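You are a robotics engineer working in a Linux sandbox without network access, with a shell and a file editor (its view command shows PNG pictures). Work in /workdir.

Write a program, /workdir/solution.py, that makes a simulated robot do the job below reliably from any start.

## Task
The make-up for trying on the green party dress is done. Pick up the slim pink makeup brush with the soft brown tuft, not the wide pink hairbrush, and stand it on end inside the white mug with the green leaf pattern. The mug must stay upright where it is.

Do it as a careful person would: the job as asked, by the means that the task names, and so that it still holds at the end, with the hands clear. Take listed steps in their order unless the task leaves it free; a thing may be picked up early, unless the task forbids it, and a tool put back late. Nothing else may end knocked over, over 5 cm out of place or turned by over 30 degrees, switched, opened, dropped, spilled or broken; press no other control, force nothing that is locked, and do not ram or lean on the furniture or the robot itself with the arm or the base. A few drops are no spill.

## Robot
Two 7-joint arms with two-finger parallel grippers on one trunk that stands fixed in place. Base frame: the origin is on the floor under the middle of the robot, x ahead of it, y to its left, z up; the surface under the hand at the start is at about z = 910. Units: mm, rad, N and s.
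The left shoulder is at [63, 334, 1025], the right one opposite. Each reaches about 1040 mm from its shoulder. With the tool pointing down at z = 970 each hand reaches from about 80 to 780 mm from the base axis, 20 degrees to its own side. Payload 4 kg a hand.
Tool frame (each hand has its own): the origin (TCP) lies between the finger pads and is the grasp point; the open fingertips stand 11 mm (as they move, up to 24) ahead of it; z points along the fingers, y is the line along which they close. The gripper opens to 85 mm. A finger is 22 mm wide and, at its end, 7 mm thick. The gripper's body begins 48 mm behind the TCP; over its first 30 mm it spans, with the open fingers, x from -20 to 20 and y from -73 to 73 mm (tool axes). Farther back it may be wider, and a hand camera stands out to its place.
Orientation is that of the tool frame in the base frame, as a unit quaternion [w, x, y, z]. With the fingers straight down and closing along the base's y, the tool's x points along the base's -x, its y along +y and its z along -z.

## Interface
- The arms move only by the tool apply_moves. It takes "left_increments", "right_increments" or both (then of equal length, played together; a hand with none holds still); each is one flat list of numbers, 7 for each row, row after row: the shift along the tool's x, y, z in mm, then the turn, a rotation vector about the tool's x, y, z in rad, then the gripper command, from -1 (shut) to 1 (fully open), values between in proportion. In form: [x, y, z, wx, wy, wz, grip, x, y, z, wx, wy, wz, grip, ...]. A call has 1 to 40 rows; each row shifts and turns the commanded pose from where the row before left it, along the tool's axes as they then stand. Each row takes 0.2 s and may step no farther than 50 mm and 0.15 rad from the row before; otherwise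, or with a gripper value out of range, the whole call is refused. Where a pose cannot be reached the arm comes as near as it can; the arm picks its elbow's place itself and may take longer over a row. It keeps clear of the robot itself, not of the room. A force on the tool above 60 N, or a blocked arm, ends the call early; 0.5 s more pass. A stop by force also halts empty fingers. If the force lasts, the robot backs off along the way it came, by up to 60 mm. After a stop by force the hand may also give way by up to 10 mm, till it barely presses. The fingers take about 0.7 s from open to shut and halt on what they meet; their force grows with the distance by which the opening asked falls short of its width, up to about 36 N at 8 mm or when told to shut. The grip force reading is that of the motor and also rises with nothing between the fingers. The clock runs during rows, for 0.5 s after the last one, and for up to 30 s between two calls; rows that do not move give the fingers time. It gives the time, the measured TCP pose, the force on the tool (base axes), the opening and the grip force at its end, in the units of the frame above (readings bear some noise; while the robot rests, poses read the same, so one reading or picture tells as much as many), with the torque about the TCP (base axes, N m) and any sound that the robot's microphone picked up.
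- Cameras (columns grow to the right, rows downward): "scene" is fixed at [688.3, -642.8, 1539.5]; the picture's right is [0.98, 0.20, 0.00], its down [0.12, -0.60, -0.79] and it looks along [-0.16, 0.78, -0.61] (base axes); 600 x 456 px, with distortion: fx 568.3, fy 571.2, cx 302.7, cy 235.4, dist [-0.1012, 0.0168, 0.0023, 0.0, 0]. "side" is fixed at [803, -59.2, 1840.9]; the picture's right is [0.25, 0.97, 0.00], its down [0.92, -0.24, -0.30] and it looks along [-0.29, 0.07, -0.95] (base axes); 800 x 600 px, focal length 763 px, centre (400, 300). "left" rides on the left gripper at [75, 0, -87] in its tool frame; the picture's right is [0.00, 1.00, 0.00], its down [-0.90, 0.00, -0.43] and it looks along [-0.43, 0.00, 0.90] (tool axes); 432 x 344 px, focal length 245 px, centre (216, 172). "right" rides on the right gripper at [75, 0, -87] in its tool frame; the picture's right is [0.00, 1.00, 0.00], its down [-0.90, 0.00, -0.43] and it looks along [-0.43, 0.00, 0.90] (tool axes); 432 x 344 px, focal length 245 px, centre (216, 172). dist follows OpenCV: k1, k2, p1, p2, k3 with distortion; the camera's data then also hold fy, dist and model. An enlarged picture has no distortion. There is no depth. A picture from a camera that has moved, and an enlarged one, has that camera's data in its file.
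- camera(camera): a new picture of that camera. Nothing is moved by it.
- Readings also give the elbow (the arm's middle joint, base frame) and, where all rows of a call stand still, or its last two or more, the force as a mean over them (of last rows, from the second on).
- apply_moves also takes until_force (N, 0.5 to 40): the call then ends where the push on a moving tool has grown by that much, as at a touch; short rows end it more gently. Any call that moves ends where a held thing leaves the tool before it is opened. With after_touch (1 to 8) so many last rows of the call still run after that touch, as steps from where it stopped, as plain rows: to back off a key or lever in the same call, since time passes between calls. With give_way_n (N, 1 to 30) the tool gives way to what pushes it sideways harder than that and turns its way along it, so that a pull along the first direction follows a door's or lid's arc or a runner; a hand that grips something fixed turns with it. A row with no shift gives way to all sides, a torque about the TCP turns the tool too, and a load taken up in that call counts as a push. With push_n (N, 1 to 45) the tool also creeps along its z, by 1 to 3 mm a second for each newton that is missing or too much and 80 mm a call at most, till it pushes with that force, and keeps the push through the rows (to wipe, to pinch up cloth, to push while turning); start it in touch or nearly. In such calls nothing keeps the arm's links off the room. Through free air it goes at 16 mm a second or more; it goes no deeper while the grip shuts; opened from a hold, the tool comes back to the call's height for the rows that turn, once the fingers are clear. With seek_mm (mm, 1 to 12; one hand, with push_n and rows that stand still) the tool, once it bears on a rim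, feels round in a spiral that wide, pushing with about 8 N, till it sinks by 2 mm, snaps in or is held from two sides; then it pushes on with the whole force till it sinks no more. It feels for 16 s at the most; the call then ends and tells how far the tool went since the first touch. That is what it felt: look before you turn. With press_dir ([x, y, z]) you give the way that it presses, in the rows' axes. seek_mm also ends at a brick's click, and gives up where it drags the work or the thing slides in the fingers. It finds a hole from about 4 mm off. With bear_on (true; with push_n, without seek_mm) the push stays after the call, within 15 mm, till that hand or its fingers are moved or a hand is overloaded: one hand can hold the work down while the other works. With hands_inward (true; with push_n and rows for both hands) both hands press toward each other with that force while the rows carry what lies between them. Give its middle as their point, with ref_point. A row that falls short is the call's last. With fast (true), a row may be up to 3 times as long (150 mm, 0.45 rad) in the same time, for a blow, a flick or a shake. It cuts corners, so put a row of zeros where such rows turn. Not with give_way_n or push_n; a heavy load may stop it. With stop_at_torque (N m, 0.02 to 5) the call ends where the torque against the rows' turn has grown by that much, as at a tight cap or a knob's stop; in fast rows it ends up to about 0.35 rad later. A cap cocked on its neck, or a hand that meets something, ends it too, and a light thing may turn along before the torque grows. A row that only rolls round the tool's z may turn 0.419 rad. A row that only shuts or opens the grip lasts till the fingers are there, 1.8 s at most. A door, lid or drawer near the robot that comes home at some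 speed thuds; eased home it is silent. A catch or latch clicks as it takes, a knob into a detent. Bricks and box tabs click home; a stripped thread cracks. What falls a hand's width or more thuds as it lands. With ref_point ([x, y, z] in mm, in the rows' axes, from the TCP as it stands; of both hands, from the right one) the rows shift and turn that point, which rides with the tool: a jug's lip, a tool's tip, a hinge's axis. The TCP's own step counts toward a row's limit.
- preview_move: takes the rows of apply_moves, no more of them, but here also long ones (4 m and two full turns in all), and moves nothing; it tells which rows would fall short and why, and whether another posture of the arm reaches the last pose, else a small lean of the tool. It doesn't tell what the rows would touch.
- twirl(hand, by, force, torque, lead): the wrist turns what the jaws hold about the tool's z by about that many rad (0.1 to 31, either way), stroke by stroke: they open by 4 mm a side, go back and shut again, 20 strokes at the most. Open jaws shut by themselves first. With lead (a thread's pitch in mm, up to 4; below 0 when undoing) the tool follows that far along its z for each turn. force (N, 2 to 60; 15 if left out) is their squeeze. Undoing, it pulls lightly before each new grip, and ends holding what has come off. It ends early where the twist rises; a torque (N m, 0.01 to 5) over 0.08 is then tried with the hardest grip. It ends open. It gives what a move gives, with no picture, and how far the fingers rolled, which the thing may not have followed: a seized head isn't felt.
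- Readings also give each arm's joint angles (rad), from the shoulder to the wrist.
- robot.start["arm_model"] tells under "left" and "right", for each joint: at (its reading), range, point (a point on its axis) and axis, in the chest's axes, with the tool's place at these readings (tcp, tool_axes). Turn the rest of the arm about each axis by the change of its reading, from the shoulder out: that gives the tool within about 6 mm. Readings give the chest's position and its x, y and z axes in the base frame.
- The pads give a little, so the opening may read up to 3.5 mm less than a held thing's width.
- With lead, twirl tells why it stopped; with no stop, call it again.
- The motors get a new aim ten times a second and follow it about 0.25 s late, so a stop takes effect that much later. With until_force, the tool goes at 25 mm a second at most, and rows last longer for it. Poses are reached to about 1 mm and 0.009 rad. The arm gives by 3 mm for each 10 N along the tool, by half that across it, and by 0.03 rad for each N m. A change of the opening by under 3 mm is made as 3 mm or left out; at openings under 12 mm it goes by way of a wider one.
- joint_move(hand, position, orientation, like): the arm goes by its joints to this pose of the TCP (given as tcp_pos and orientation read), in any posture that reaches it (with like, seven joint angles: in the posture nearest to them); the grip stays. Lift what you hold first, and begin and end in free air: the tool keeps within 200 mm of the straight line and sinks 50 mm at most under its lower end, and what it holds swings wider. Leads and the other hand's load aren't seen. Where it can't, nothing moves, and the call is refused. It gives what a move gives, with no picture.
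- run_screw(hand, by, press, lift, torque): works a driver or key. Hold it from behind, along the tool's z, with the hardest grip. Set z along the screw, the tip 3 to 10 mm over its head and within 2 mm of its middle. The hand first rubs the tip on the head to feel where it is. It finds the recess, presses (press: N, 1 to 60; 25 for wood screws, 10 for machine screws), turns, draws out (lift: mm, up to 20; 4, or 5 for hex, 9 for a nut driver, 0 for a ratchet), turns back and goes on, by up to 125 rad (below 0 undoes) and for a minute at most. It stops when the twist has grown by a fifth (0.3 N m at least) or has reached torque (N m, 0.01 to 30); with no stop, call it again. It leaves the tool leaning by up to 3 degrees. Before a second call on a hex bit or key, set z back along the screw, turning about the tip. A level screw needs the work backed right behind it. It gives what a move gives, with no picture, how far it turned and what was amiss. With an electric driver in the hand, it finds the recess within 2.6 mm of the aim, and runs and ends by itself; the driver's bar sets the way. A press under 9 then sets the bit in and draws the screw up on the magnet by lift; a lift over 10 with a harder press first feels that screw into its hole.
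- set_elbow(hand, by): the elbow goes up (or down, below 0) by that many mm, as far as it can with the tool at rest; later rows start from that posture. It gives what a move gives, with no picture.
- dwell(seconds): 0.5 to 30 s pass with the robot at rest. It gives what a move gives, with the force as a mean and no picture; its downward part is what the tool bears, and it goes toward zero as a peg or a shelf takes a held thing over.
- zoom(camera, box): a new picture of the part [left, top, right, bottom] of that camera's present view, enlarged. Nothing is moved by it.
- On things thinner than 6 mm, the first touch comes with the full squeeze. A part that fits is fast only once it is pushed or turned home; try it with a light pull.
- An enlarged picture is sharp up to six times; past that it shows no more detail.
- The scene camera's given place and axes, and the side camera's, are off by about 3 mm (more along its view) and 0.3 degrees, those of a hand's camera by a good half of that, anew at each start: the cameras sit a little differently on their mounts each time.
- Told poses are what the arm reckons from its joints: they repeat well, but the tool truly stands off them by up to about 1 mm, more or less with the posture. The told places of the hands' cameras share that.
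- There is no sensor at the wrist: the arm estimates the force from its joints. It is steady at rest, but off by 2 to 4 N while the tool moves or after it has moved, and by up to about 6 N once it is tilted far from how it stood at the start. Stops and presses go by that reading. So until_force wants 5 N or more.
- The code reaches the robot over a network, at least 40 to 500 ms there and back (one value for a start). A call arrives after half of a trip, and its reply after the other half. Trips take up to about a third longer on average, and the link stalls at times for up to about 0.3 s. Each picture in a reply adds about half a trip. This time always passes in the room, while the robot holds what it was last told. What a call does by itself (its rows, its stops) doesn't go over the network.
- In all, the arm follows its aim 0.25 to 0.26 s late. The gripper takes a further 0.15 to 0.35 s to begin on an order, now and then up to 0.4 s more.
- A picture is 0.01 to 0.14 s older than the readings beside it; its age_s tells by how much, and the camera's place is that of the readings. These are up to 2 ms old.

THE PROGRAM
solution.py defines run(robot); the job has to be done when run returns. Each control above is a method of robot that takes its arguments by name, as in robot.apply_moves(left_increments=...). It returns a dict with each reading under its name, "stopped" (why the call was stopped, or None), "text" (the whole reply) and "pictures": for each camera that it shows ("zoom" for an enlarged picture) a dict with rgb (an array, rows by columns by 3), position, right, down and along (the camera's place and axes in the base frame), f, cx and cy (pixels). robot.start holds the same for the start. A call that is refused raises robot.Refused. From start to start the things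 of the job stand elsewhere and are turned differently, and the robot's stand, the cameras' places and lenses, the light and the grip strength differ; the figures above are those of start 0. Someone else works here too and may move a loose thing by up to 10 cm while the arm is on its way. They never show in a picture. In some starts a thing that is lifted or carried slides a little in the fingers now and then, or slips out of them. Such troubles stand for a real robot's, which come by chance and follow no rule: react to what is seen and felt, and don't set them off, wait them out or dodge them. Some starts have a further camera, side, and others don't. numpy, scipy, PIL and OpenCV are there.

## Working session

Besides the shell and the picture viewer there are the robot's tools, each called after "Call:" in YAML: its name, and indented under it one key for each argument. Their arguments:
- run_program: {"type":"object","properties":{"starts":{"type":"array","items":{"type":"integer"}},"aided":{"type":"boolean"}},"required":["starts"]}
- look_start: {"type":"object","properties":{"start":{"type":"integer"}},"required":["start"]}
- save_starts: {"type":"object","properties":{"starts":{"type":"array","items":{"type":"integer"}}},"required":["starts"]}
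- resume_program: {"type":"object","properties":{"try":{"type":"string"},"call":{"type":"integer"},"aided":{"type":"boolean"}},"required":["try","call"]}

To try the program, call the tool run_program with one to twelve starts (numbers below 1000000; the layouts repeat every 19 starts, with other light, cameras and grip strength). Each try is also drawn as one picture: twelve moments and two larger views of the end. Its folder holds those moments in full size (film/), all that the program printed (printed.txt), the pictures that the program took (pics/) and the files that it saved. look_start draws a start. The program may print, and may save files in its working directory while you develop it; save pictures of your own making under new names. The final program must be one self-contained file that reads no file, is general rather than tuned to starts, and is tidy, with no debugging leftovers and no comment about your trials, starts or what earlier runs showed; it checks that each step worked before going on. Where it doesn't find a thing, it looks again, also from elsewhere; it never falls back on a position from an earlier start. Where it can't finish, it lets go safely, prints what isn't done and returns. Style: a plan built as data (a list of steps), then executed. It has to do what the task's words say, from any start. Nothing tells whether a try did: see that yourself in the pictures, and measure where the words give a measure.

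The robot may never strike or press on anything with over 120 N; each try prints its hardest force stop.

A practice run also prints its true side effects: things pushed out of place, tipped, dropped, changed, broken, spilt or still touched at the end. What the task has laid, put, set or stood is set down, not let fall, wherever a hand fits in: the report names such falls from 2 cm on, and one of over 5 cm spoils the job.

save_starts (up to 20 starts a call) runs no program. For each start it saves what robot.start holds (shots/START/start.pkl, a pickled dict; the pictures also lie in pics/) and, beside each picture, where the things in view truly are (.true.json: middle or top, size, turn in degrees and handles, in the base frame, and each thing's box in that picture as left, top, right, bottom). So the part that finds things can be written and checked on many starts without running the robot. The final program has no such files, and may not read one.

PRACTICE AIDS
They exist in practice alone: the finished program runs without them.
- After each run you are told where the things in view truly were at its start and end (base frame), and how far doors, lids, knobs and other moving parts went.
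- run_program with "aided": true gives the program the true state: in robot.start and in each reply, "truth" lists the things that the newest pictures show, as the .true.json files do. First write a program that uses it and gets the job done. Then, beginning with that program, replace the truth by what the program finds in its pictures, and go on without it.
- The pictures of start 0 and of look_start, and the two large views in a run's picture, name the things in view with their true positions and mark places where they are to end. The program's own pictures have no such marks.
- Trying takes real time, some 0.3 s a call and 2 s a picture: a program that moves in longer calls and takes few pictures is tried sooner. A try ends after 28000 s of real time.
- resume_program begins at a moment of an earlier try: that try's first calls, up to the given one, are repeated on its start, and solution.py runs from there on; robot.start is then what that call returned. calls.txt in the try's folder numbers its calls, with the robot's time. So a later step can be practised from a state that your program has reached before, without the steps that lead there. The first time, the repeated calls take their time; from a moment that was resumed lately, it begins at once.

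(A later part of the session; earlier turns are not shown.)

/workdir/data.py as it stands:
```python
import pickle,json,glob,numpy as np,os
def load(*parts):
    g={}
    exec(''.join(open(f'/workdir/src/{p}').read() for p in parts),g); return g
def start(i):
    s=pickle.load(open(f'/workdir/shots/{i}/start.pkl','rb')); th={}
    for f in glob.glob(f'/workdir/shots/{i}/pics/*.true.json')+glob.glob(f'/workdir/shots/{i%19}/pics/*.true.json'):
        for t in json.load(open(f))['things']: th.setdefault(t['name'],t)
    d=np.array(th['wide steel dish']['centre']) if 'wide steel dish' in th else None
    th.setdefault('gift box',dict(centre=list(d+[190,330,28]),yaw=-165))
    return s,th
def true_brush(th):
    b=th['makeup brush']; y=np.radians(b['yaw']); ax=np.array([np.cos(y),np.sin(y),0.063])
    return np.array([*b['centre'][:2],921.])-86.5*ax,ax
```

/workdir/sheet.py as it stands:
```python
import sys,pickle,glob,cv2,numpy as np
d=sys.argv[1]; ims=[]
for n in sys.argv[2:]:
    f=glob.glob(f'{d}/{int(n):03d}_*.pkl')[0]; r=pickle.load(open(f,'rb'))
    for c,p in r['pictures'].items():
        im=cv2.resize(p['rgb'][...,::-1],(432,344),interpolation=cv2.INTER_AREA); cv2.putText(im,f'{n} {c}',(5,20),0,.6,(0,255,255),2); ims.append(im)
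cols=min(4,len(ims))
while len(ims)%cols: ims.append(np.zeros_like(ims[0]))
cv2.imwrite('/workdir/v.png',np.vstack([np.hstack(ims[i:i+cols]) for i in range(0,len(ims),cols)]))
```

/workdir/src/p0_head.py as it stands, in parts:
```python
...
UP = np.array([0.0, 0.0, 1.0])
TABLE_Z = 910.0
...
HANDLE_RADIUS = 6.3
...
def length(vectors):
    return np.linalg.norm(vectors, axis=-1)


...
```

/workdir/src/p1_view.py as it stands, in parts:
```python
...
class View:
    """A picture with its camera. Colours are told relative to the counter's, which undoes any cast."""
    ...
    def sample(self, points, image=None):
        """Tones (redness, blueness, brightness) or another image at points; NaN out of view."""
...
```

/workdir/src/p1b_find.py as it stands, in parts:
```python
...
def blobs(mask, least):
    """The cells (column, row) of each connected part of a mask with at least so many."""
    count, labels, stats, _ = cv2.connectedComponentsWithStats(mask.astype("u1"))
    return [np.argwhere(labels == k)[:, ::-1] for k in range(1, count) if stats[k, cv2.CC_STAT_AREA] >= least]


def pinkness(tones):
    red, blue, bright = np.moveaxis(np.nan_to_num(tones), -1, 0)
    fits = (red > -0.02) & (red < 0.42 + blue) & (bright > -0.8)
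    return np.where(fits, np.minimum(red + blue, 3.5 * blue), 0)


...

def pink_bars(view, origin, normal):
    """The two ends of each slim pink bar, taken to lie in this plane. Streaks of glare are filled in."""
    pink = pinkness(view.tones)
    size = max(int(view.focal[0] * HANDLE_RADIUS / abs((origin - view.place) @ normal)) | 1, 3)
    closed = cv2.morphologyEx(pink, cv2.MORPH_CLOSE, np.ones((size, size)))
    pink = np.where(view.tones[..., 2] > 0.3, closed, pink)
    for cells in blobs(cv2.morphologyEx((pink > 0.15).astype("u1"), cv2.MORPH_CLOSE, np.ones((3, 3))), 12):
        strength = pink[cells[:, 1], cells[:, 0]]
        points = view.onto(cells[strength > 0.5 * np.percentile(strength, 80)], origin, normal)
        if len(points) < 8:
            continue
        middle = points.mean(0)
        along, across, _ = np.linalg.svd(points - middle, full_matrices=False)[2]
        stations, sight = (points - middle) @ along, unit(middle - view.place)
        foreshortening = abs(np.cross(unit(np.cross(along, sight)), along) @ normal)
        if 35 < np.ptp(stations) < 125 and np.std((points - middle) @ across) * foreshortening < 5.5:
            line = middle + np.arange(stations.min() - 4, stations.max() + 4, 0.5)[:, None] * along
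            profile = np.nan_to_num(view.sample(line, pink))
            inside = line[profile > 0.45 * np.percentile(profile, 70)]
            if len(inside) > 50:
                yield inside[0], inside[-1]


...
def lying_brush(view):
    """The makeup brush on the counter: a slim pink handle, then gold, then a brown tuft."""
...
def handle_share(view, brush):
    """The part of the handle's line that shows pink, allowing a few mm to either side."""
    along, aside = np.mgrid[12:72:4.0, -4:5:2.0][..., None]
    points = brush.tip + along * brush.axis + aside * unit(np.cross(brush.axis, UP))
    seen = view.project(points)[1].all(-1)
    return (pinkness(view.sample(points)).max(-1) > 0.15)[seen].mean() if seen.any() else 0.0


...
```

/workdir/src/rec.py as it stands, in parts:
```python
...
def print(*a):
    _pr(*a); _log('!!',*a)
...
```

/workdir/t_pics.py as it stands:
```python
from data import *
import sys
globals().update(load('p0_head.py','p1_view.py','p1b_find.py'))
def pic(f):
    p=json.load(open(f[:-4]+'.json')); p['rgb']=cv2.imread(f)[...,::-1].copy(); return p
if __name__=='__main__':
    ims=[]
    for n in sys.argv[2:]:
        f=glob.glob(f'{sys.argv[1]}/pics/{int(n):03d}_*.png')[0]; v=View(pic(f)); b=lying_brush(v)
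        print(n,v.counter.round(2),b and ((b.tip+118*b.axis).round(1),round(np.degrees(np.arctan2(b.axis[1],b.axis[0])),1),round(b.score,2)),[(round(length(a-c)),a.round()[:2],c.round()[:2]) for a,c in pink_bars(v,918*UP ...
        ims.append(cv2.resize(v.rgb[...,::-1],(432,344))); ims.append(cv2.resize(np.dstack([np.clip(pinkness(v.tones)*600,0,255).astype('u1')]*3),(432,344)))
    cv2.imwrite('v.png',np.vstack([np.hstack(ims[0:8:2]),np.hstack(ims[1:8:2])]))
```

View /workdir/v.png

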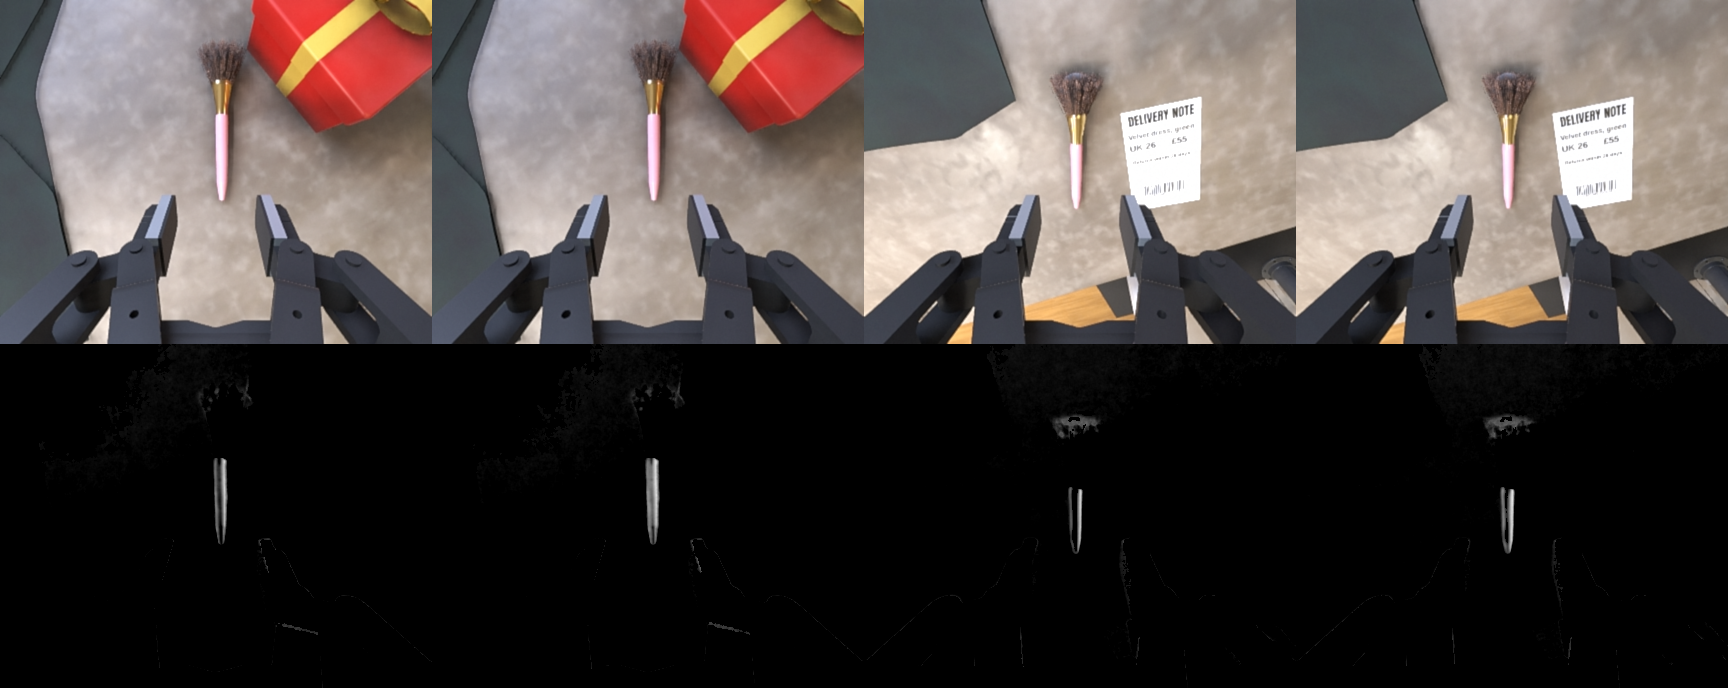

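```bash
cd /workdir && cat > t_expo.py <<'E'
from t_pics import *
R={}
for i in range(60):
    for c,p in start(i)[0]['pictures'].items(): R.setdefault(c,[]).append((View(p).counter[2],i))
for d in glob.glob('runs/01[34]_*'):
    for c in('left','right','scene','side'):
        f=f'{d}/pics/000_{c}.png'
        if os.path.exists(f): R[c].append((View(pic(f)).counter[2],int(d.split('start')[1])))
for c,a in R.items():
    a.sort(); print(c,np.percentile([x for x,_ in a],[0,10,50,90,100]).round(2),[(round(float(x),2),i) for x,i in a[-4:]],[(round(float(x),2),i) for x,i in a[:3]])
v=View(pic('runs/014_start133/pics/091_left.png')); print(v.rgb[175,203:222])
E
python3 t_expo.py; cat t_held.py held_data.py; python3 t_pics.py runs/014_start133 122 134 136 143 >/dev/null
```

```text
scene [4.55 4.63 4.79 4.96 5.1 ] [(5.05, 18), (5.06, 57), (5.06, 109), (5.1, 42)] [(4.55, 8), (4.58, 22), (4.59, 100)]
right [4.57 4.63 4.75 4.91 5.07] [(4.99, 51), (5.0, 113), (5.01, 30), (5.07, 48)] [(4.57, 9), (4.58, 16), (4.58, 41)]
left [4.62 4.71 4.85 4.98 5.06] [(5.03, 12), (5.04, 35), (5.05, 133), (5.06, 57)] [(4.62, 26), (4.65, 11), (4.67, 24)]
side [4.54 4.69 4.81 4.98 5.09] [(5.0, 18), (5.03, 3), (5.07, 4), (5.09, 48)] [(4.54, 152), (4.61, 111), (4.66, 38)]
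[[195 181 172]
 [193 178 170]
 [191 171 167]
 [204 175 180]
 [245 214 227]
 [255 239 251]
 [255 253 255]
 [255 254 255]
 [255 255 255]
 [255 248 255]
 [255 235 250]
 [255 217 235]
 [252 195 210]
 [233 170 179]
 [191 139 138]
 [142 108  99]
 [136 114 101]
 [145 126 112]
 [151 131 117]]
from held_data import *
import sys
for name,v,place,frame,nom,tz in cases(*sys.argv[1:]):
    h=held_brush(v,place,frame,nom)
    ac=abs(unit(v.place-place)@frame[:,1])
    if h is None: print(name,'None across %.2f'%ac); continue
    d=h.tip-nom.tip
    print(name,'across %.2f'%ac,'along %.1f side %.1f turn %.1f'%(d@nom.axis,d@np.cross(nom.axis,[0,1,0]),np.degrees(np.cross(nom.axis,h.axis)[1])),'z err %.1f'%((place+frame@h.tip)[2]-tz))
from data import *
import re
g=load('p0_head.py','p1_view.py','p1b_find.py','p2_kin.py');globals().update(g)
def cases(pattern='runs/0*'):
    for d in sorted(glob.glob(pattern)):
        if not os.path.exists(d+'/dev.txt'): continue
        step='';nom=None;hand=None;n=0;spans=[]
        for l in open(d+'/dev.txt'):
            if l.startswith('=='): step=l[3:].strip(); first=n
            m=re.match(r'   #(\d+) t',l)
            if m: n=int(m[1])
            m=re.search(r"Grasp\(hand='(\w+)'",l)
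            if m: hand=m[1]
            m=re.search(r'held \[(.*?)\] (\S+)',l)
            if m and step=='take':
                a=np.radians(float(m[2])); nom=Brush(np.array(m[1].split(),float),np.array([np.sin(a),0,-np.cos(a)]),1)
            if step=='aim' and l.startswith('   ->'): spans.append((first,n+9,hand,nom))
        for a,b,hand,nom in spans:
            for f in sorted(glob.glob(d+'/*_zoom.pkl')):
                k=int(os.path.basename(f)[:3])
                if a<k<b:
                    r=pickle.load(open(f,'rb')); rd=r['reading']
                    if rd[hand+'_gripper_width']>30 or rd[hand+'_tcp_pos'][2]<1110: continue
                    p=pickle.load(open(f'{d}/{k-1:03d}_camera.pkl','rb')); cam=r['args']['camera']
                    v=View(r['pictures']['zoom'],View(p['pictures'][cam]).counter)
                    tz=[t['foot_top_z'][0] for t in (r['truth'] or []) if t['name']=='makeup brush']
                    yield f'{d[5:]}/{k} {cam}',v,np.array(rd[hand+'_tcp_pos']),Rotation.from_quat(np.roll(rd[hand+'_orientation'],-1)).as_matrix(),nom,(tz or [np.nan])[0]
if __name__=='__main__':
    tiles=[]
    for name,v,place,frame,nom,tz in cases():
        s,t=np.mgrid[-25:125:1.,-25:26:1.][...,None]
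        pts=place+(nom.tip+s*nom.axis+t*np.cross(nom.axis,[0,1,0]))@frame.T
        T=v.sample(pts); im=np.nan_to_num(v.sample(pts,v.rgb)).astype('u1')[::-1]
        P=pinkness(T); k=np.argmax(P[45:100].mean(0)); c=T[40:105,k]
        print(name,'off',k-25,'across %.2f'%abs(unit(v.place-place)@frame[:,1]),np.nanpercentile(c,[10,90],axis=0).T.round(2).tolist())
        tiles.append(np.vstack([im,np.repeat(np.clip(P*500,0,255).astype('u1')[::-1,:,None],3,2)]))
    cv2.imwrite('v.png',cv2.resize(np.hstack(tiles[:36])[...,::-1],None,fx=1,fy=1.5))
```

View /workdir/v.png

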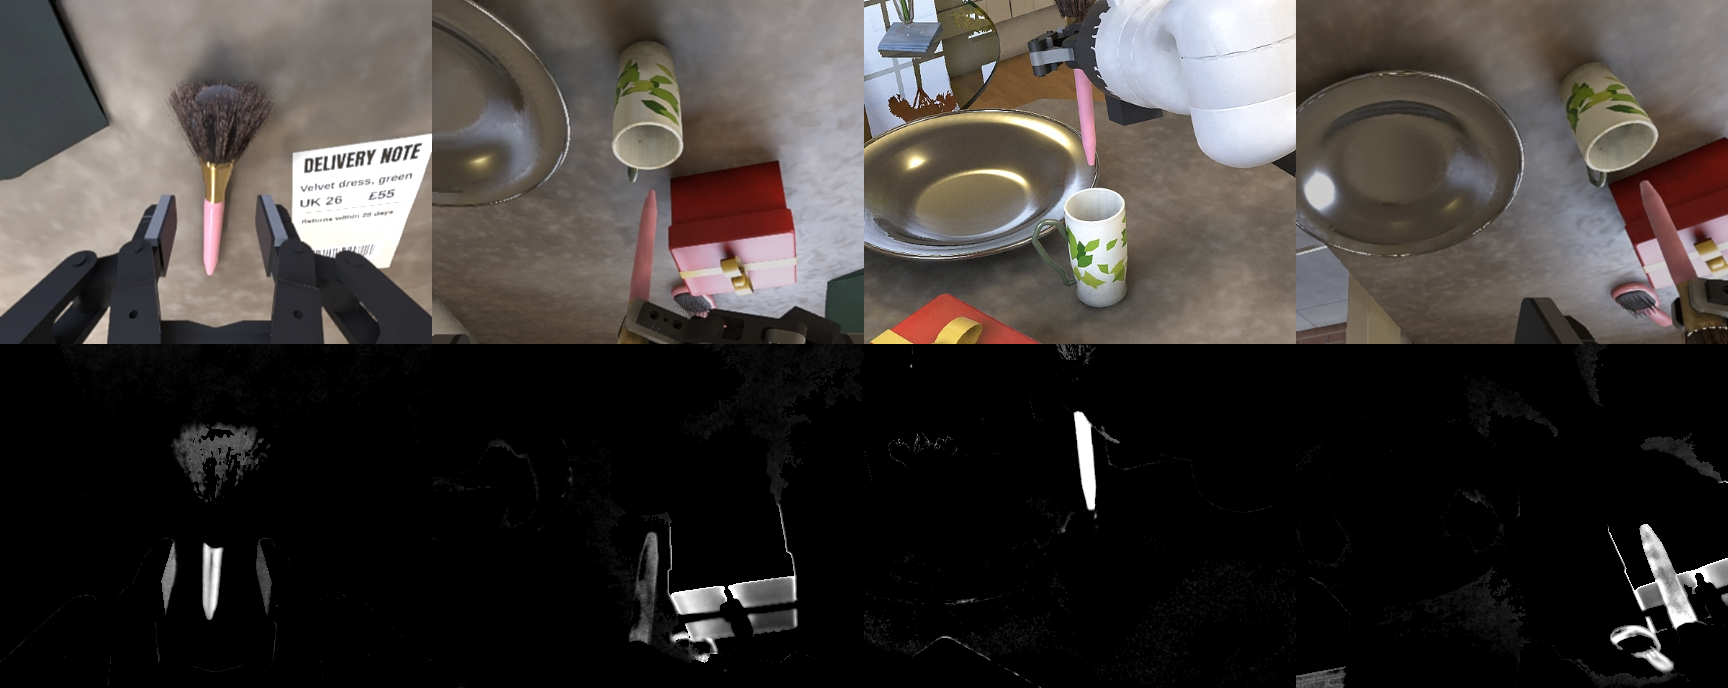

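```bash
cd /workdir && cp src/p1b_find.py /tmp/p1b_old.py && python3 - <<'E'
from t_pics import *
v=View(pic('runs/014_start133/pics/134_zoom.png'),View(pic('runs/014_start133/pics/133_right.png')).counter); print(v.counter, v.rgb.shape)
H,W=v.rgb.shape[:2]
for r in (200,230,260,290):
    c=int((651-432)-(r-195)*0.115); print(r,v.tones[int(r*H/344),[int((c+d)*W/432) for d in(-18,-6,0,6,16)]].round(2).tolist())
E
python3 - <<'E'
p='/workdir/src/p1b_find.py'; s=open(p).read()
s=s.replace('''    size = max(int(view.focal[0] * HANDLE_RADIUS / abs((origin - view.place) @ normal)) | 1, 3)
    closed = cv2.morphologyEx(pink, cv2.MORPH_CLOSE, np.ones((size, size)))
    pink = np.where(view.tones[..., 2] > 0.3, closed, pink)
''','''    size = max(int(view.focal[0] * 2 * HANDLE_RADIUS / abs((origin - view.place) @ normal)) | 1, 3)
    glare = (view.tones[..., 2] > 0.3) | (view.rgb[..., 0] > 245)
    filled = glare & (cv2.morphologyEx((pink > 0.08).astype("u1"), cv2.MORPH_CLOSE, np.ones((size, size))) > 0)
    pink = np.where(filled, np.maximum(pink, 0.3), pink)
''')
open(p,'w').write(s)
E
cat > t_stress.py <<'E'
from data import *
import sys
from multiprocessing import Pool
import cv2; cv2.setNumThreads(1)
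def mod(path):
    g={}
    exec(open('src/p0_head.py').read()+open('src/p1_view.py').read()+open(path).read(),g); return g
O,N=mod('/tmp/p1b_old.py'),mod('src/p1b_find.py')
def one(f):
    r=pickle.load(open(f,'rb')); (c,p),=r['pictures'].items(); out=[]
    b=[t for t in r['truth'] or [] if t['name']=='makeup brush']
    if not b or abs(b[0]['centre'][2]-926)>1.5 or b[0]['tilt']>5: return out
    tip,ax=true_brush({'makeup brush':b[0]})
    rd=r['reading']; kind=c if c not in('left','right') else 'hand'
    if kind=='hand':
        P=np.array(rd[c+'_tcp_pos']); d=np.hypot(*(P-(tip+118*ax))[:2]); w=rd[c+'_gripper_width']
        if 40<w<48 and d<25 and 955<P[2]<990: kind='close'
        elif 40<w<48 and d<15 and P[2]<=955: kind='down'
        elif 40<w<48 and d<90 and P[2]>1050: kind='over'
    lev=O['View'](p).counter[2]
    for L in (0,4.45,5.1,5.25):
        q=dict(p)
        if L: q['rgb']=np.clip(p['rgb']*((np.exp(L)-8)/(np.exp(lev)-8)),0,255).astype('u1')
        for k,g in enumerate((O,N)):
            v=g['View'](q); t=g['Brush'](tip+np.array([2,-2,0]),ax/np.linalg.norm(ax),1)
            if kind=='down': e=g['handle_share'](v,t); out.append(((kind,L,k),(e if e>=.5 else np.nan,0,0),f)); continue
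            x=g['beside_fingers'](v,t) if kind=='close' else g['lying_brush'](v)
            if x is None: out.append(((kind,L,k),(np.nan,)*3,f))
            else:
                e=x.tip+116*x.axis-tip-116*ax; out.append(((kind,L,k),(e@ax,e@np.cross([0,0,1],ax),np.degrees(np.cross(ax,x.axis)[2])),f))
    return out
if __name__=='__main__':
    stats={}
    with Pool(8) as P:
        for o in P.map(one,sorted(glob.glob('runs/*/*_camera.pkl')),20):
            for k,e,f in o:
                stats.setdefault(k,[]).append(e)
                if k[2] and (np.hypot(*e[:2])>25 or (np.isnan(e[0]) and k[0] in('over','close','down'))): print('bad',k,np.round(e),f)
    for k,a in sorted(stats.items()):
        a=np.array(a); print(k,len(a),'found',np.isfinite(a[:,0]).sum(),np.nanmean(a,0).round(1),np.nanstd(a,0).round(1),'max',np.nanmax(abs(a),0).round(1))
E
nproc; time python3 t_stress.py; python3 t_pics.py runs/014_start133 18 19 91 92 20 21 22 23 93 94 95 96 116 117 118 | cut -c1-120
```

```text
[ 0.05446672 -0.04274416  4.769115  ] (344, 432, 3)
200 [[-0.03999999910593033, 0.07000000029802322, -0.03999999910593033], [0.05999999865889549, 0.05999999865889549, -0.05000000074505806], [0.4000000059604645, 0.05000000074505806, -0.07999999821186066], [0.14000000059604645, 0.09000000357627869, -0.0], [-0.05999999865889549, 0.10999999940395355, -0.09000000357627869]]
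230 [[-0.009999999776482582, 0.029999999329447746, -0.07999999821186066], [0.3400000035762787, -0.0, -0.23000000417232513], [0.4099999964237213, 0.029999999329447746, -0.05000000074505806], [0.3799999952316284, 0.03999999910593033, 0.18000000715255737], [-0.05000000074505806, 0.07999999821186066, 0.14000000059604645]]
260 [[0.0, 0.009999999776482582, 0.05999999865889549], [0.4099999964237213, -0.009999999776482582, -0.23000000417232513], [0.41999998688697815, 0.029999999329447746, -0.05000000074505806], [0.4000000059604645, 0.019999999552965164, 0.019999999552965164], [-0.019999999552965164, 0.05000000074505806, 0.23000000417232513]]
290 [[0.019999999552965164, -0.019999999552965164, 0.019999999552965164], [0.38999998569488525, 0.03999999910593033, -0.3100000023841858], [0.4000000059604645, 0.05999999865889549, -0.28999999165534973], [0.38999998569488525, 0.05000000074505806, -0.25], [-0.009999999776482582, 0.029999999329447746, 0.10999999940395355]]
2
bad ('close', 5.1, 1) [nan nan nan] runs/007_start4/057_camera.pkl
bad ('close', 5.25, 1) [nan nan nan] runs/007_start4/057_camera.pkl
bad ('close', 0, 1) [nan nan nan] runs/009_start2/018_camera.pkl
bad ('close', 4.45, 1) [nan nan nan] runs/009_start2/018_camera.pkl
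bad ('close', 5.1, 1) [nan nan nan] runs/009_start2/018_camera.pkl
bad ('close', 5.25, 1) [nan nan nan] runs/009_start2/018_camera.pkl
bad ('close', 0, 1) [nan nan nan] runs/009_start2/041_camera.pkl
bad ('close', 4.45, 1) [nan nan nan] runs/009_start2/041_camera.pkl
bad ('close', 5.1, 1) [nan nan nan] runs/009_start2/041_camera.pkl
bad ('close', 5.25, 1) [nan nan nan] runs/009_start2/041_camera.pkl
bad ('close', 5.1, 1) [nan nan nan] runs/009_start8/017_camera.pkl
bad ('down', 5.25, 1) [nan  0.  0.] runs/009_start9/020_camera.pkl
bad ('close', 5.25, 1) [nan nan nan] runs/010_start14/017_camera.pkl
bad ('down', 5.25, 1) [nan  0.  0.] runs/010_start14/020_camera.pkl
bad ('hand', 5.25, 1) [498. 146. -29.] runs/010_start15/005_camera.pkl
bad ('over', 5.25, 1) [nan nan nan] runs/010_start16/015_camera.pkl
bad ('over', 5.25, 1) [nan nan nan] runs/010_start16/016_camera.pkl
bad ('down', 5.25, 1) [nan  0.  0.] runs/010_start17/021_camera.pkl
bad ('close', 0, 1) [nan nan nan] runs/011_start27/017_camera.pkl
bad ('close', 4.45, 1) [nan nan nan] runs/011_start27/017_camera.pkl
bad ('close', 5.1, 1) [nan nan nan] runs/011_start27/017_camera.pkl
bad ('close', 5.25, 1) [nan nan nan] runs/011_start27/017_camera.pkl
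bad ('down', 5.25, 1) [nan  0.  0.] runs/011_start27/066_camera.pkl
bad ('over', 5.25, 1) [nan nan nan] runs/011_start37/015_camera.pkl
bad ('down', 5.25, 1) [nan  0.  0.] runs/011_start37/021_camera.pkl
bad ('close', 0, 1) [nan nan nan] runs/012_start21/017_camera.pkl
bad ('close', 4.45, 1) [nan nan nan] runs/012_start21/017_camera.pkl
bad ('close', 5.1, 1) [nan nan nan] runs/012_start21/017_camera.pkl
bad ('close', 5.25, 1) [nan nan nan] runs/012_start21/017_camera.pkl
bad ('down', 5.1, 1) [nan  0.  0.] runs/012_start21/020_camera.pkl
bad ('down', 5.25, 1) [nan  0.  0.] runs/012_start21/020_camera.pkl
bad ('close', 0, 1) [nan nan nan] runs/012_start27/018_camera.pkl
bad ('close', 4.45, 1) [nan nan nan] runs/012_start27/018_camera.pkl
bad ('close', 5.1, 1) [nan nan nan] runs/012_start27/018_camera.pkl
bad ('close', 5.25, 1) [nan nan nan] runs/012_start27/018_camera.pkl
bad ('down', 5.25, 1) [nan  0.  0.] runs/012_start27/021_camera.pkl
bad ('down', 5.1, 1) [nan  0.  0.] runs/012_start27/057_camera.pkl
bad ('down', 5.25, 1) [nan  0.  0.] runs/012_start27/057_camera.pkl
bad ('close', 0, 1) [nan nan nan] runs/012_start27/082_camera.pkl
bad ('close', 4.45, 1) [nan nan nan] runs/012_start27/082_camera.pkl
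bad ('close', 5.1, 1) [nan nan nan] runs/012_start27/082_camera.pkl
bad ('close', 5.25, 1) [nan nan nan] runs/012_start27/082_camera.pkl
bad ('down', 5.25, 1) [nan  0.  0.] runs/012_start27/085_camera.pkl
bad ('down', 5.25, 1) [nan  0.  0.] runs/012_start28/023_camera.pkl
bad ('hand', 0, 1) [-449.   22.   -3.] runs/012_start44/004_camera.pkl
bad ('hand', 4.45, 1) [-448.   22.   -3.] runs/012_start44/004_camera.pkl
bad ('hand', 5.25, 1) [-448.   22.   -3.] runs/012_start44/004_camera.pkl
bad ('hand', 5.1, 1) [-449.   21.   -4.] runs/012_start44/011_camera.pkl
bad ('hand', 5.25, 1) [-449.   21.   -4.] runs/012_start44/011_camera.pkl
bad ('down', 5.25, 1) [nan  0.  0.] runs/012_start50/021_camera.pkl
('close', 0, 0) 44 found 44 [ 0.2  0.8 -0.3] [1.8 1.4 0.4] max [2.9 3.1 1.3]
('close', 0, 1) 44 found 38 [ 0.5  0.8 -0.3] [1.9 1.3 0.4] max [2.9 3.1 1.3]
('close', 4.45, 0) 44 found 44 [ 0.2  0.9 -0.3] [1.8 1.4 0.4] max [2.9 3.3 1.3]
('close', 4.45, 1) 44 found 38 [ 0.5  0.8 -0.3] [1.9 1.3 0.4] max [2.9 3.4 1.4]
('close', 5.1, 0) 44 found 43 [ 0.2  0.8 -0.3] [1.8 1.3 0.4] max [2.9 3.  1.2]
('close', 5.1, 1) 44 found 36 [ 0.6  0.9 -0.3] [1.8 1.2 0.4] max [2.9 3.  1.2]
('close', 5.25, 0) 44 found 43 [ 0.2  1.3 -0.7] [1.8 3.9 2.1] max [ 2.9 10.3  5.3]
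('close', 5.25, 1) 44 found 36 [ 0.7  0.8 -0.5] [1.7 1.1 0.8] max [2.9 2.8 3.3]
('down', 0, 0) 37 found 37 [1. 0. 0.] [0. 0. 0.] max [1. 0. 0.]
('down', 0, 1) 37 found 37 [1. 0. 0.] [0. 0. 0.] max [1. 0. 0.]
('down', 4.45, 0) 37 found 37 [1. 0. 0.] [0. 0. 0.] max [1. 0. 0.]
('down', 4.45, 1) 37 found 37 [1. 0. 0.] [0. 0. 0.] max [1. 0. 0.]
('down', 5.1, 0) 37 found 35 [1. 0. 0.] [0.1 0.  0. ] max [1. 0. 0.]
('down', 5.1, 1) 37 found 35 [1. 0. 0.] [0.1 0.  0. ] max [1. 0. 0.]
('down', 5.25, 0) 37 found 26 [0.9 0.  0. ] [0.1 0.  0. ] max [1. 0. 0.]
('down', 5.25, 1) 37 found 26 [0.9 0.  0. ] [0.1 0.  0. ] max [1. 0. 0.]
('hand', 0, 0) 384 found 152 [-4.5  0.5 -0.2] [36.3  3.7  1.2] max [448.7  22.1   4.9]
('hand', 0, 1) 384 found 152 [-3.8  0.5 -0.4] [36.3  3.1  1. ] max [448.7  22.1   4.1]
('hand', 4.45, 0) 384 found 150 [-4.5  0.5 -0.3] [36.5  3.6  1.2] max [448.3  22.1   4.4]
('hand', 4.45, 1) 384 found 150 [-3.9  0.6 -0.3] [36.5  3.2  1.1] max [448.3  22.1   4.9]
('hand', 5.1, 0) 384 found 153 [-1.8  0.1 -0.3] [3.4 4.9 1.5] max [14.1 13.   9.8]
('hand', 5.1, 1) 384 found 149 [-4.1  0.4 -0.4] [36.7  3.6  1.4] max [448.9  21.    4.6]
('hand', 5.25, 0) 384 found 131 [-5.5  0.6 -0.7] [70.4 14.6  3.1] max [497.8 145.6  29.6]
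('hand', 5.25, 1) 384 found 145 [-4.2  1.5 -0.4] [66.9 12.7  2.9] max [497.6 145.9  29.5]
('over', 0, 0) 113 found 113 [-0.7  0.1 -0.4] [1.2 1.6 0.6] max [3.1 4.5 3.5]
('over', 0, 1) 113 found 113 [-0.1  0.2 -0.3] [1.4 1.5 0.5] max [3.3 4.6 1.6]
('over', 4.45, 0) 113 found 113 [-0.7  0.1 -0.4] [1.2 1.7 0.6] max [3.1 4.7 3.5]
('over', 4.45, 1) 113 found 113 [-0.3  0.2 -0.3] [1.3 1.5 0.5] max [3.3 4.7 1.5]
('over', 5.1, 0) 113 found 108 [-1.  -0.3 -0.4] [1.7 2.3 0.9] max [12.7  8.5  3.7]
('over', 5.1, 1) 113 found 113 [-0.2  0.2 -0.3] [1.4 1.5 0.5] max [3.3 4.3 1.6]
('over', 5.25, 0) 113 found 67 [-2.1 -2.4 -0.9] [3.6 5.1 1.5] max [15.  10.5  5. ]
('over', 5.25, 1) 113 found 110 [-0.7  0.2 -0.3] [2.7 1.4 0.4] max [18.6  4.3  1.7]
('scene', 0, 0) 88 found 82 [-2.5  1.6  0. ] [3.7 2.5 0.6] max [13.5  6.8  1.7]
('scene', 0, 1) 88 found 82 [-2.   1.5  0. ] [3.9 2.5 0.5] max [13.5  6.7  1.4]
('scene', 4.45, 0) 88 found 82 [-2.5  1.5  0. ] [3.7 2.5 0.6] max [13.5  7.1  1.8]
('scene', 4.45, 1) 88 found 82 [-2.   1.5 -0. ] [3.8 2.6 0.5] max [13.5  6.9  1.6]
('scene', 5.1, 0) 88 found 79 [-3.4  2.1  0.2] [3.8 3.8 1.1] max [13.5 12.8  3.8]
('scene', 5.1, 1) 88 found 81 [-2.7  1.5  0. ] [3.7 2.5 0.5] max [13.5  6.8  1.5]
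('scene', 5.25, 0) 88 found 76 [-4.4  1.7  0.1] [4.5 5.7 1.6] max [20.  15.8  5.7]
('scene', 5.25, 1) 88 found 81 [-3.5  1.5  0.1] [3.8 2.6 0.7] max [15.   6.7  3.8]
('side', 0, 0) 74 found 73 [-2.9 -1.4 -0.2] [2.8 3.  0.5] max [9.1 7.8 2.1]
('side', 0, 1) 74 found 73 [-2.7 -1.4 -0.3] [2.9 3.  0.4] max [9.2 7.7 1.5]
('side', 4.45, 0) 74 found 73 [-2.9 -1.4 -0.2] [2.8 3.  0.6] max [9.1 7.8 2.7]
('side', 4.45, 1) 74 found 73 [-2.7 -1.4 -0.3] [2.8 3.  0.4] max [9.2 7.7 1.7]
('side', 5.1, 0) 74 found 69 [-3.3 -1.6 -0.3] [3.1 3.1 1. ] max [10.7  8.1  3.3]
('side', 5.1, 1) 74 found 73 [-2.6 -1.4 -0.3] [2.9 3.  0.4] max [10.   7.9  1.5]
('side', 5.25, 0) 74 found 56 [-4.1 -3.4 -1.2] [3.5 4.  1. ] max [18.  10.1  4.4]
('side', 5.25, 1) 74 found 72 [-4.  -1.4 -0.3] [3.7 3.  0.4] max [12.9  8.   1.5]
18 [0.05 0.01 5.06] (array([802.3,  92. , 923. ]), np.float64(-23.7), np.float64(1.0)) [(96, array([785.,  99.]), array(
19 [0.05 0.01 5.01] (array([802.3,  92.1, 923. ]), np.float64(-23.7), np.float64(1.0)) [(96, array([785.,  99.]), array(
91 [ 0.06 -0.05  5.16] (array([558.7, 298.5, 923. ]), np.float64(-24.0), np.float64(0.93)) [(91, array([536., 309.]), ar
92 [ 0.07 -0.05  5.1 ] (array([559.1, 299.2, 923. ]), np.float64(-23.7), np.float64(0.97)) [(90, array([536., 309.]), ar
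20 [0.05 0.01 5.06] (array([802.3,  92.1, 923. ]), np.float64(-23.6), np.float64(1.0)) [(95, array([785.,  99.]), array(
21 [0.05 0.01 5.01] (array([802.4,  92.3, 923. ]), np.float64(-23.6), np.float64(1.0)) [(97, array([785., 100.]), array(
22 [0.05 0.01 5.11] (array([802. ,  91.5, 923. ]), np.float64(-24.0), np.float64(0.99)) [(92, array([785.,  99.]), array
23 [0.05 0.01 5.07] (array([802.3,  92. , 923. ]), np.float64(-23.7), np.float64(1.0)) [(95, array([785.,  99.]), array(
93 [ 0.07 -0.05  5.12] (array([559.1, 299.2, 923. ]), np.float64(-23.6), np.float64(0.97)) [(90, array([536., 309.]), ar
94 [ 0.06 -0.05  5.2 ] (array([558.7, 298.6, 923. ]), np.float64(-23.9), np.float64(0.87)) [(81, array([536., 309.]), ar
95 [ 0.07 -0.05  5.11] (array([559.1, 299.3, 923. ]), np.float64(-23.6), np.float64(0.97)) [(89, array([536., 309.]), ar
96 [ 0.07 -0.05  5.1 ] (array([559.1, 299.3, 923. ]), np.float64(-23.6), np.float64(0.97)) [(89, array([536., 309.]), ar
116 [ 0.07 -0.05  5.18] (array([558.7, 298.5, 923. ]), np.float64(-23.9), np.float64(0.93)) [(88, array([536., 309.]), a
117 [ 0.07 -0.05  5.13] (array([559. , 299.2, 923. ]), np.float64(-23.5), np.float64(1.0)) [(90, array([536., 309.]), ar
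118 [ 0.07 -0.05  5.13] (array([559.1, 299.3, 923. ]), np.float64(-23.5), np.float64(1.0)) [(90, array([536., 309.]), ar
real	0m36.472s
user	1m9.551s
sys	0m1.497s
```

```bash
cd /workdir && python3 - <<'E'
p='/workdir/src/p1b_find.py'; s=open(p).read()
a=s.index('def pink_bars'); b=s.index('    for cells in blobs(cv2.morphologyEx((pink > 0.15)')
s=s[:a]+'''def pink_image(view, distance):
    """The picture's pinkness, with glare filled in between the edges of a handle this far away."""
    pink, size = pinkness(view.tones), max(int(view.focal[0] * 2 * HANDLE_RADIUS / distance) | 1, 3)
    edges = (pink > 0.08) & (view.tones[..., 0] > 0.05)
    glare = (view.tones[..., 2] > 0.3) | (view.rgb[..., 0] > 245)
    filled = glare & (cv2.morphologyEx(edges.astype("u1"), cv2.MORPH_CLOSE, np.ones((size, size))) > 0)
    return np.where(filled, np.maximum(pink, 0.3), pink)


def pink_bars(view, origin, normal):
    """The two ends of each slim pink bar, taken to lie in this plane."""
    pink = pink_image(view, abs((origin - view.place) @ normal))
'''+s[b:]
s=s.replace('''    return (pinkness(view.sample(points)).max(-1) > 0.15)[seen].mean() if seen.any() else 0.0''',
'''    pink = view.sample(points, pink_image(view, view.place[2] - TABLE_Z))
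    return (pink.max(-1) > 0.15)[seen].mean() if seen.any() else 0.0''')
open(p,'w').write(s)
E
python3 t_stress.py | grep -v ", 4.45,"; python3 t_pics.py runs/014_start133 91 92 93 94 95 96 116 117 118 | cut -c1-120; python3 sheet.py runs/012_start44 4 11 5 7
python3 - <<'E'
from t_pics import *
for f in('runs/012_start44/004_camera.pkl','runs/012_start44/011_camera.pkl'):
    (c,p),=pickle.load(open(f,'rb'))['pictures'].items(); v=View(p); print(lying_brush(v),[(round(length(a-c)),a.round()[:2],c.round()[:2]) for a,c in pink_bars(v,918*UP,UP)])
E
```

```text
bad ('close', 0, 1) [nan nan nan] runs/009_start2/018_camera.pkl
bad ('close', 5.1, 1) [nan nan nan] runs/009_start2/018_camera.pkl
bad ('close', 5.25, 1) [nan nan nan] runs/009_start2/018_camera.pkl
bad ('close', 0, 1) [nan nan nan] runs/009_start2/041_camera.pkl
bad ('close', 5.1, 1) [nan nan nan] runs/009_start2/041_camera.pkl
bad ('close', 5.25, 1) [nan nan nan] runs/009_start2/041_camera.pkl
bad ('over', 5.25, 1) [nan nan nan] runs/009_start7/016_camera.pkl
bad ('close', 5.25, 1) [nan nan nan] runs/010_start14/017_camera.pkl
bad ('hand', 5.25, 1) [498. 146. -29.] runs/010_start15/005_camera.pkl
bad ('over', 5.25, 1) [nan nan nan] runs/010_start16/015_camera.pkl
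bad ('over', 5.25, 1) [nan nan nan] runs/010_start16/016_camera.pkl
bad ('close', 5.25, 1) [nan nan nan] runs/010_start16/019_camera.pkl
bad ('close', 5.1, 1) [nan nan nan] runs/011_start27/017_camera.pkl
bad ('down', 5.25, 1) [nan  0.  0.] runs/011_start27/066_camera.pkl
bad ('over', 5.25, 1) [nan nan nan] runs/011_start35/014_camera.pkl
bad ('over', 5.25, 1) [nan nan nan] runs/011_start37/015_camera.pkl
bad ('close', 0, 1) [nan nan nan] runs/012_start21/017_camera.pkl
bad ('close', 5.1, 1) [nan nan nan] runs/012_start21/017_camera.pkl
bad ('close', 5.25, 1) [nan nan nan] runs/012_start21/017_camera.pkl
bad ('down', 5.1, 1) [nan  0.  0.] runs/012_start21/020_camera.pkl
bad ('down', 5.25, 1) [nan  0.  0.] runs/012_start21/020_camera.pkl
bad ('down', 5.25, 1) [nan  0.  0.] runs/012_start27/021_camera.pkl
bad ('down', 5.1, 1) [nan  0.  0.] runs/012_start27/057_camera.pkl
bad ('down', 5.25, 1) [nan  0.  0.] runs/012_start27/057_camera.pkl
bad ('down', 5.25, 1) [nan  0.  0.] runs/012_start27/085_camera.pkl
bad ('over', 5.25, 1) [nan nan nan] runs/012_start35/015_camera.pkl
bad ('over', 5.25, 1) [nan nan nan] runs/012_start35/016_camera.pkl
bad ('over', 5.25, 1) [nan nan nan] runs/012_start35/017_camera.pkl
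bad ('over', 5.25, 1) [nan nan nan] runs/012_start35/018_camera.pkl
bad ('over', 5.25, 1) [nan nan nan] runs/012_start41/013_camera.pkl
bad ('over', 5.25, 1) [nan nan nan] runs/012_start41/014_camera.pkl
bad ('hand', 0, 1) [-449.   22.   -3.] runs/012_start44/004_camera.pkl
bad ('hand', 5.25, 1) [-448.   22.   -3.] runs/012_start44/004_camera.pkl
bad ('hand', 5.1, 1) [-449.   21.   -4.] runs/012_start44/011_camera.pkl
bad ('hand', 5.25, 1) [-449.   21.   -4.] runs/012_start44/011_camera.pkl
bad ('over', 5.25, 1) [nan nan nan] runs/012_start50/049_camera.pkl
bad ('over', 5.25, 1) [nan nan nan] runs/012_start50/050_camera.pkl
bad ('close', 5.25, 1) [nan nan nan] runs/012_start50/054_camera.pkl
('close', 0, 0) 44 found 44 [ 0.2  0.8 -0.3] [1.8 1.4 0.4] max [2.9 3.1 1.3]
('close', 0, 1) 44 found 41 [ 0.4  1.  -0.3] [1.8 1.3 0.4] max [2.9 3.1 1.3]
('close', 5.1, 0) 44 found 43 [ 0.2  0.8 -0.3] [1.8 1.3 0.4] max [2.9 3.  1.2]
('close', 5.1, 1) 44 found 40 [ 0.4  0.8 -0.4] [1.8 1.2 0.5] max [2.9 3.  1.9]
('close', 5.25, 0) 44 found 43 [ 0.2  1.3 -0.7] [1.8 3.9 2.1] max [ 2.9 10.3  5.3]
('close', 5.25, 1) 44 found 38 [ 0.3  0.7 -1.2] [1.8 1.8 2.1] max [2.9 8.4 6.5]
('down', 0, 0) 37 found 37 [1. 0. 0.] [0. 0. 0.] max [1. 0. 0.]
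('down', 0, 1) 37 found 37 [1. 0. 0.] [0. 0. 0.] max [1. 0. 0.]
('down', 5.1, 0) 37 found 35 [1. 0. 0.] [0.1 0.  0. ] max [1. 0. 0.]
('down', 5.1, 1) 37 found 35 [1. 0. 0.] [0.1 0.  0. ] max [1. 0. 0.]
('down', 5.25, 0) 37 found 26 [0.9 0.  0. ] [0.1 0.  0. ] max [1. 0. 0.]
('down', 5.25, 1) 37 found 32 [1. 0. 0.] [0. 0. 0.] max [1. 0. 0.]
('hand', 0, 0) 384 found 152 [-4.5  0.5 -0.2] [36.3  3.7  1.2] max [448.7  22.1   4.9]
('hand', 0, 1) 384 found 153 [-4.   0.6 -0.3] [36.2  3.5  1.2] max [448.7  22.1   4.7]
('hand', 5.1, 0) 384 found 153 [-1.8  0.1 -0.3] [3.4 4.9 1.5] max [14.1 13.   9.8]
('hand', 5.1, 1) 384 found 152 [-4.2  0.6 -0.2] [36.3  4.3  1.3] max [448.9  21.    5.2]
('hand', 5.25, 0) 384 found 131 [-5.5  0.6 -0.7] [70.4 14.6  3.1] max [497.8 145.6  29.6]
('hand', 5.25, 1) 384 found 146 [-4.4  1.6 -0.5] [66.7 13.2  2.9] max [497.6 145.9  29.5]
('over', 0, 0) 113 found 113 [-0.7  0.1 -0.4] [1.2 1.6 0.6] max [3.1 4.5 3.5]
('over', 0, 1) 113 found 113 [-0.2  0.2 -0.3] [1.3 1.5 0.5] max [3.3 4.6 2.1]
('over', 5.1, 0) 113 found 108 [-1.  -0.3 -0.4] [1.7 2.3 0.9] max [12.7  8.5  3.7]
('over', 5.1, 1) 113 found 113 [-0.3  0.2 -0.3] [1.4 1.5 0.5] max [3.3 4.3 1.6]
('over', 5.25, 0) 113 found 67 [-2.1 -2.4 -0.9] [3.6 5.1 1.5] max [15.  10.5  5. ]
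('over', 5.25, 1) 113 found 100 [-0.7 -0.1 -0.5] [2.5 1.5 0.7] max [16.7  4.3  3.4]
('scene', 0, 0) 88 found 82 [-2.5  1.6  0. ] [3.7 2.5 0.6] max [13.5  6.8  1.7]
('scene', 0, 1) 88 found 82 [-2.   1.5 -0. ] [3.9 2.6 0.7] max [13.5  6.7  4.1]
('scene', 5.1, 0) 88 found 79 [-3.4  2.1  0.2] [3.8 3.8 1.1] max [13.5 12.8  3.8]
('scene', 5.1, 1) 88 found 81 [-2.9  1.4 -0.1] [3.5 2.6 0.7] max [13.5  6.8  4.3]
('scene', 5.25, 0) 88 found 76 [-4.4  1.7  0.1] [4.5 5.7 1.6] max [20.  15.8  5.7]
('scene', 5.25, 1) 88 found 81 [-3.8  1.4 -0. ] [3.8 2.8 1.1] max [15.   6.7  4.5]
('side', 0, 0) 74 found 73 [-2.9 -1.4 -0.2] [2.8 3.  0.5] max [9.1 7.8 2.1]
('side', 0, 1) 74 found 73 [-2.7 -1.3 -0.2] [2.9 3.  0.5] max [9.1 7.7 2.1]
('side', 5.1, 0) 74 found 69 [-3.3 -1.6 -0.3] [3.1 3.1 1. ] max [10.7  8.1  3.3]
('side', 5.1, 1) 74 found 72 [-2.8 -1.5 -0.3] [2.9 3.  0.5] max [10.  8.  3.]
('side', 5.25, 0) 74 found 56 [-4.1 -3.4 -1.2] [3.5 4.  1. ] max [18.  10.1  4.4]
('side', 5.25, 1) 74 found 70 [-4.3 -1.5 -0.2] [3.7 3.  0.6] max [12.9  8.   3.8]
91 [ 0.06 -0.05  5.16] (array([558.7, 298.6, 923. ]), np.float64(-23.8), np.float64(0.92)) [(83, array([536., 309.]), ar
92 [ 0.07 -0.05  5.1 ] (array([559. , 299.2, 923. ]), np.float64(-23.7), np.float64(0.97)) [(90, array([536., 309.]), ar
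93 [ 0.07 -0.05  5.12] (array([559.1, 299.3, 923. ]), np.float64(-23.5), np.float64(0.97)) [(90, array([536., 309.]), ar
94 [ 0.06 -0.05  5.2 ] (array([558.3, 297.7, 923. ]), np.float64(-24.2), np.float64(0.89)) [(89, array([536., 308.]), ar
95 [ 0.07 -0.05  5.11] (array([559.1, 299.2, 923. ]), np.float64(-23.6), np.float64(0.97)) [(90, array([536., 309.]), ar
96 [ 0.07 -0.05  5.1 ] (array([559.1, 299.3, 923. ]), np.float64(-23.6), np.float64(0.97)) [(89, array([536., 309.]), ar
116 [ 0.07 -0.05  5.18] (array([558.8, 298.9, 923. ]), np.float64(-22.3), np.float64(0.92)) [(84, array([536., 308.]), a
117 [ 0.07 -0.05  5.13] (array([559.4, 299.7, 923. ]), np.float64(-22.5), np.float64(1.0)) [(90, array([537., 309.]), ar
118 [ 0.07 -0.05  5.13] (array([559.5, 300. , 923. ]), np.float64(-22.3), np.float64(1.0)) [(90, array([537., 309.]), ar
Brush(tip=array([1081.58647494, -120.08169968,  915.01519727]), axis=array([-0.91470708,  0.39838203,  0.06784333]), score=np.float64(0.5150568467934816)) [(93, array([592.,  97.]), array([678.,  63.])), (102, array([ 618., -213.]), array([ 718., -230.])), (49, array([879., -59.]), array([927., -67.])), (73, array([1012.,  -89.]), array([1078., -119.]))]
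Brush(tip=array([674.59908892,  64.34237873, 915.01519727]), axis=array([-0.93102031,  0.35860627,  0.06784333]), score=np.float64(0.6244988471016389)) [(92, array([592.,  96.]), array([678.,  63.])), (82, array([ 618., -215.]), array([ 698., -232.])), (63, array([865., -55.]), array([926., -67.]))]
```

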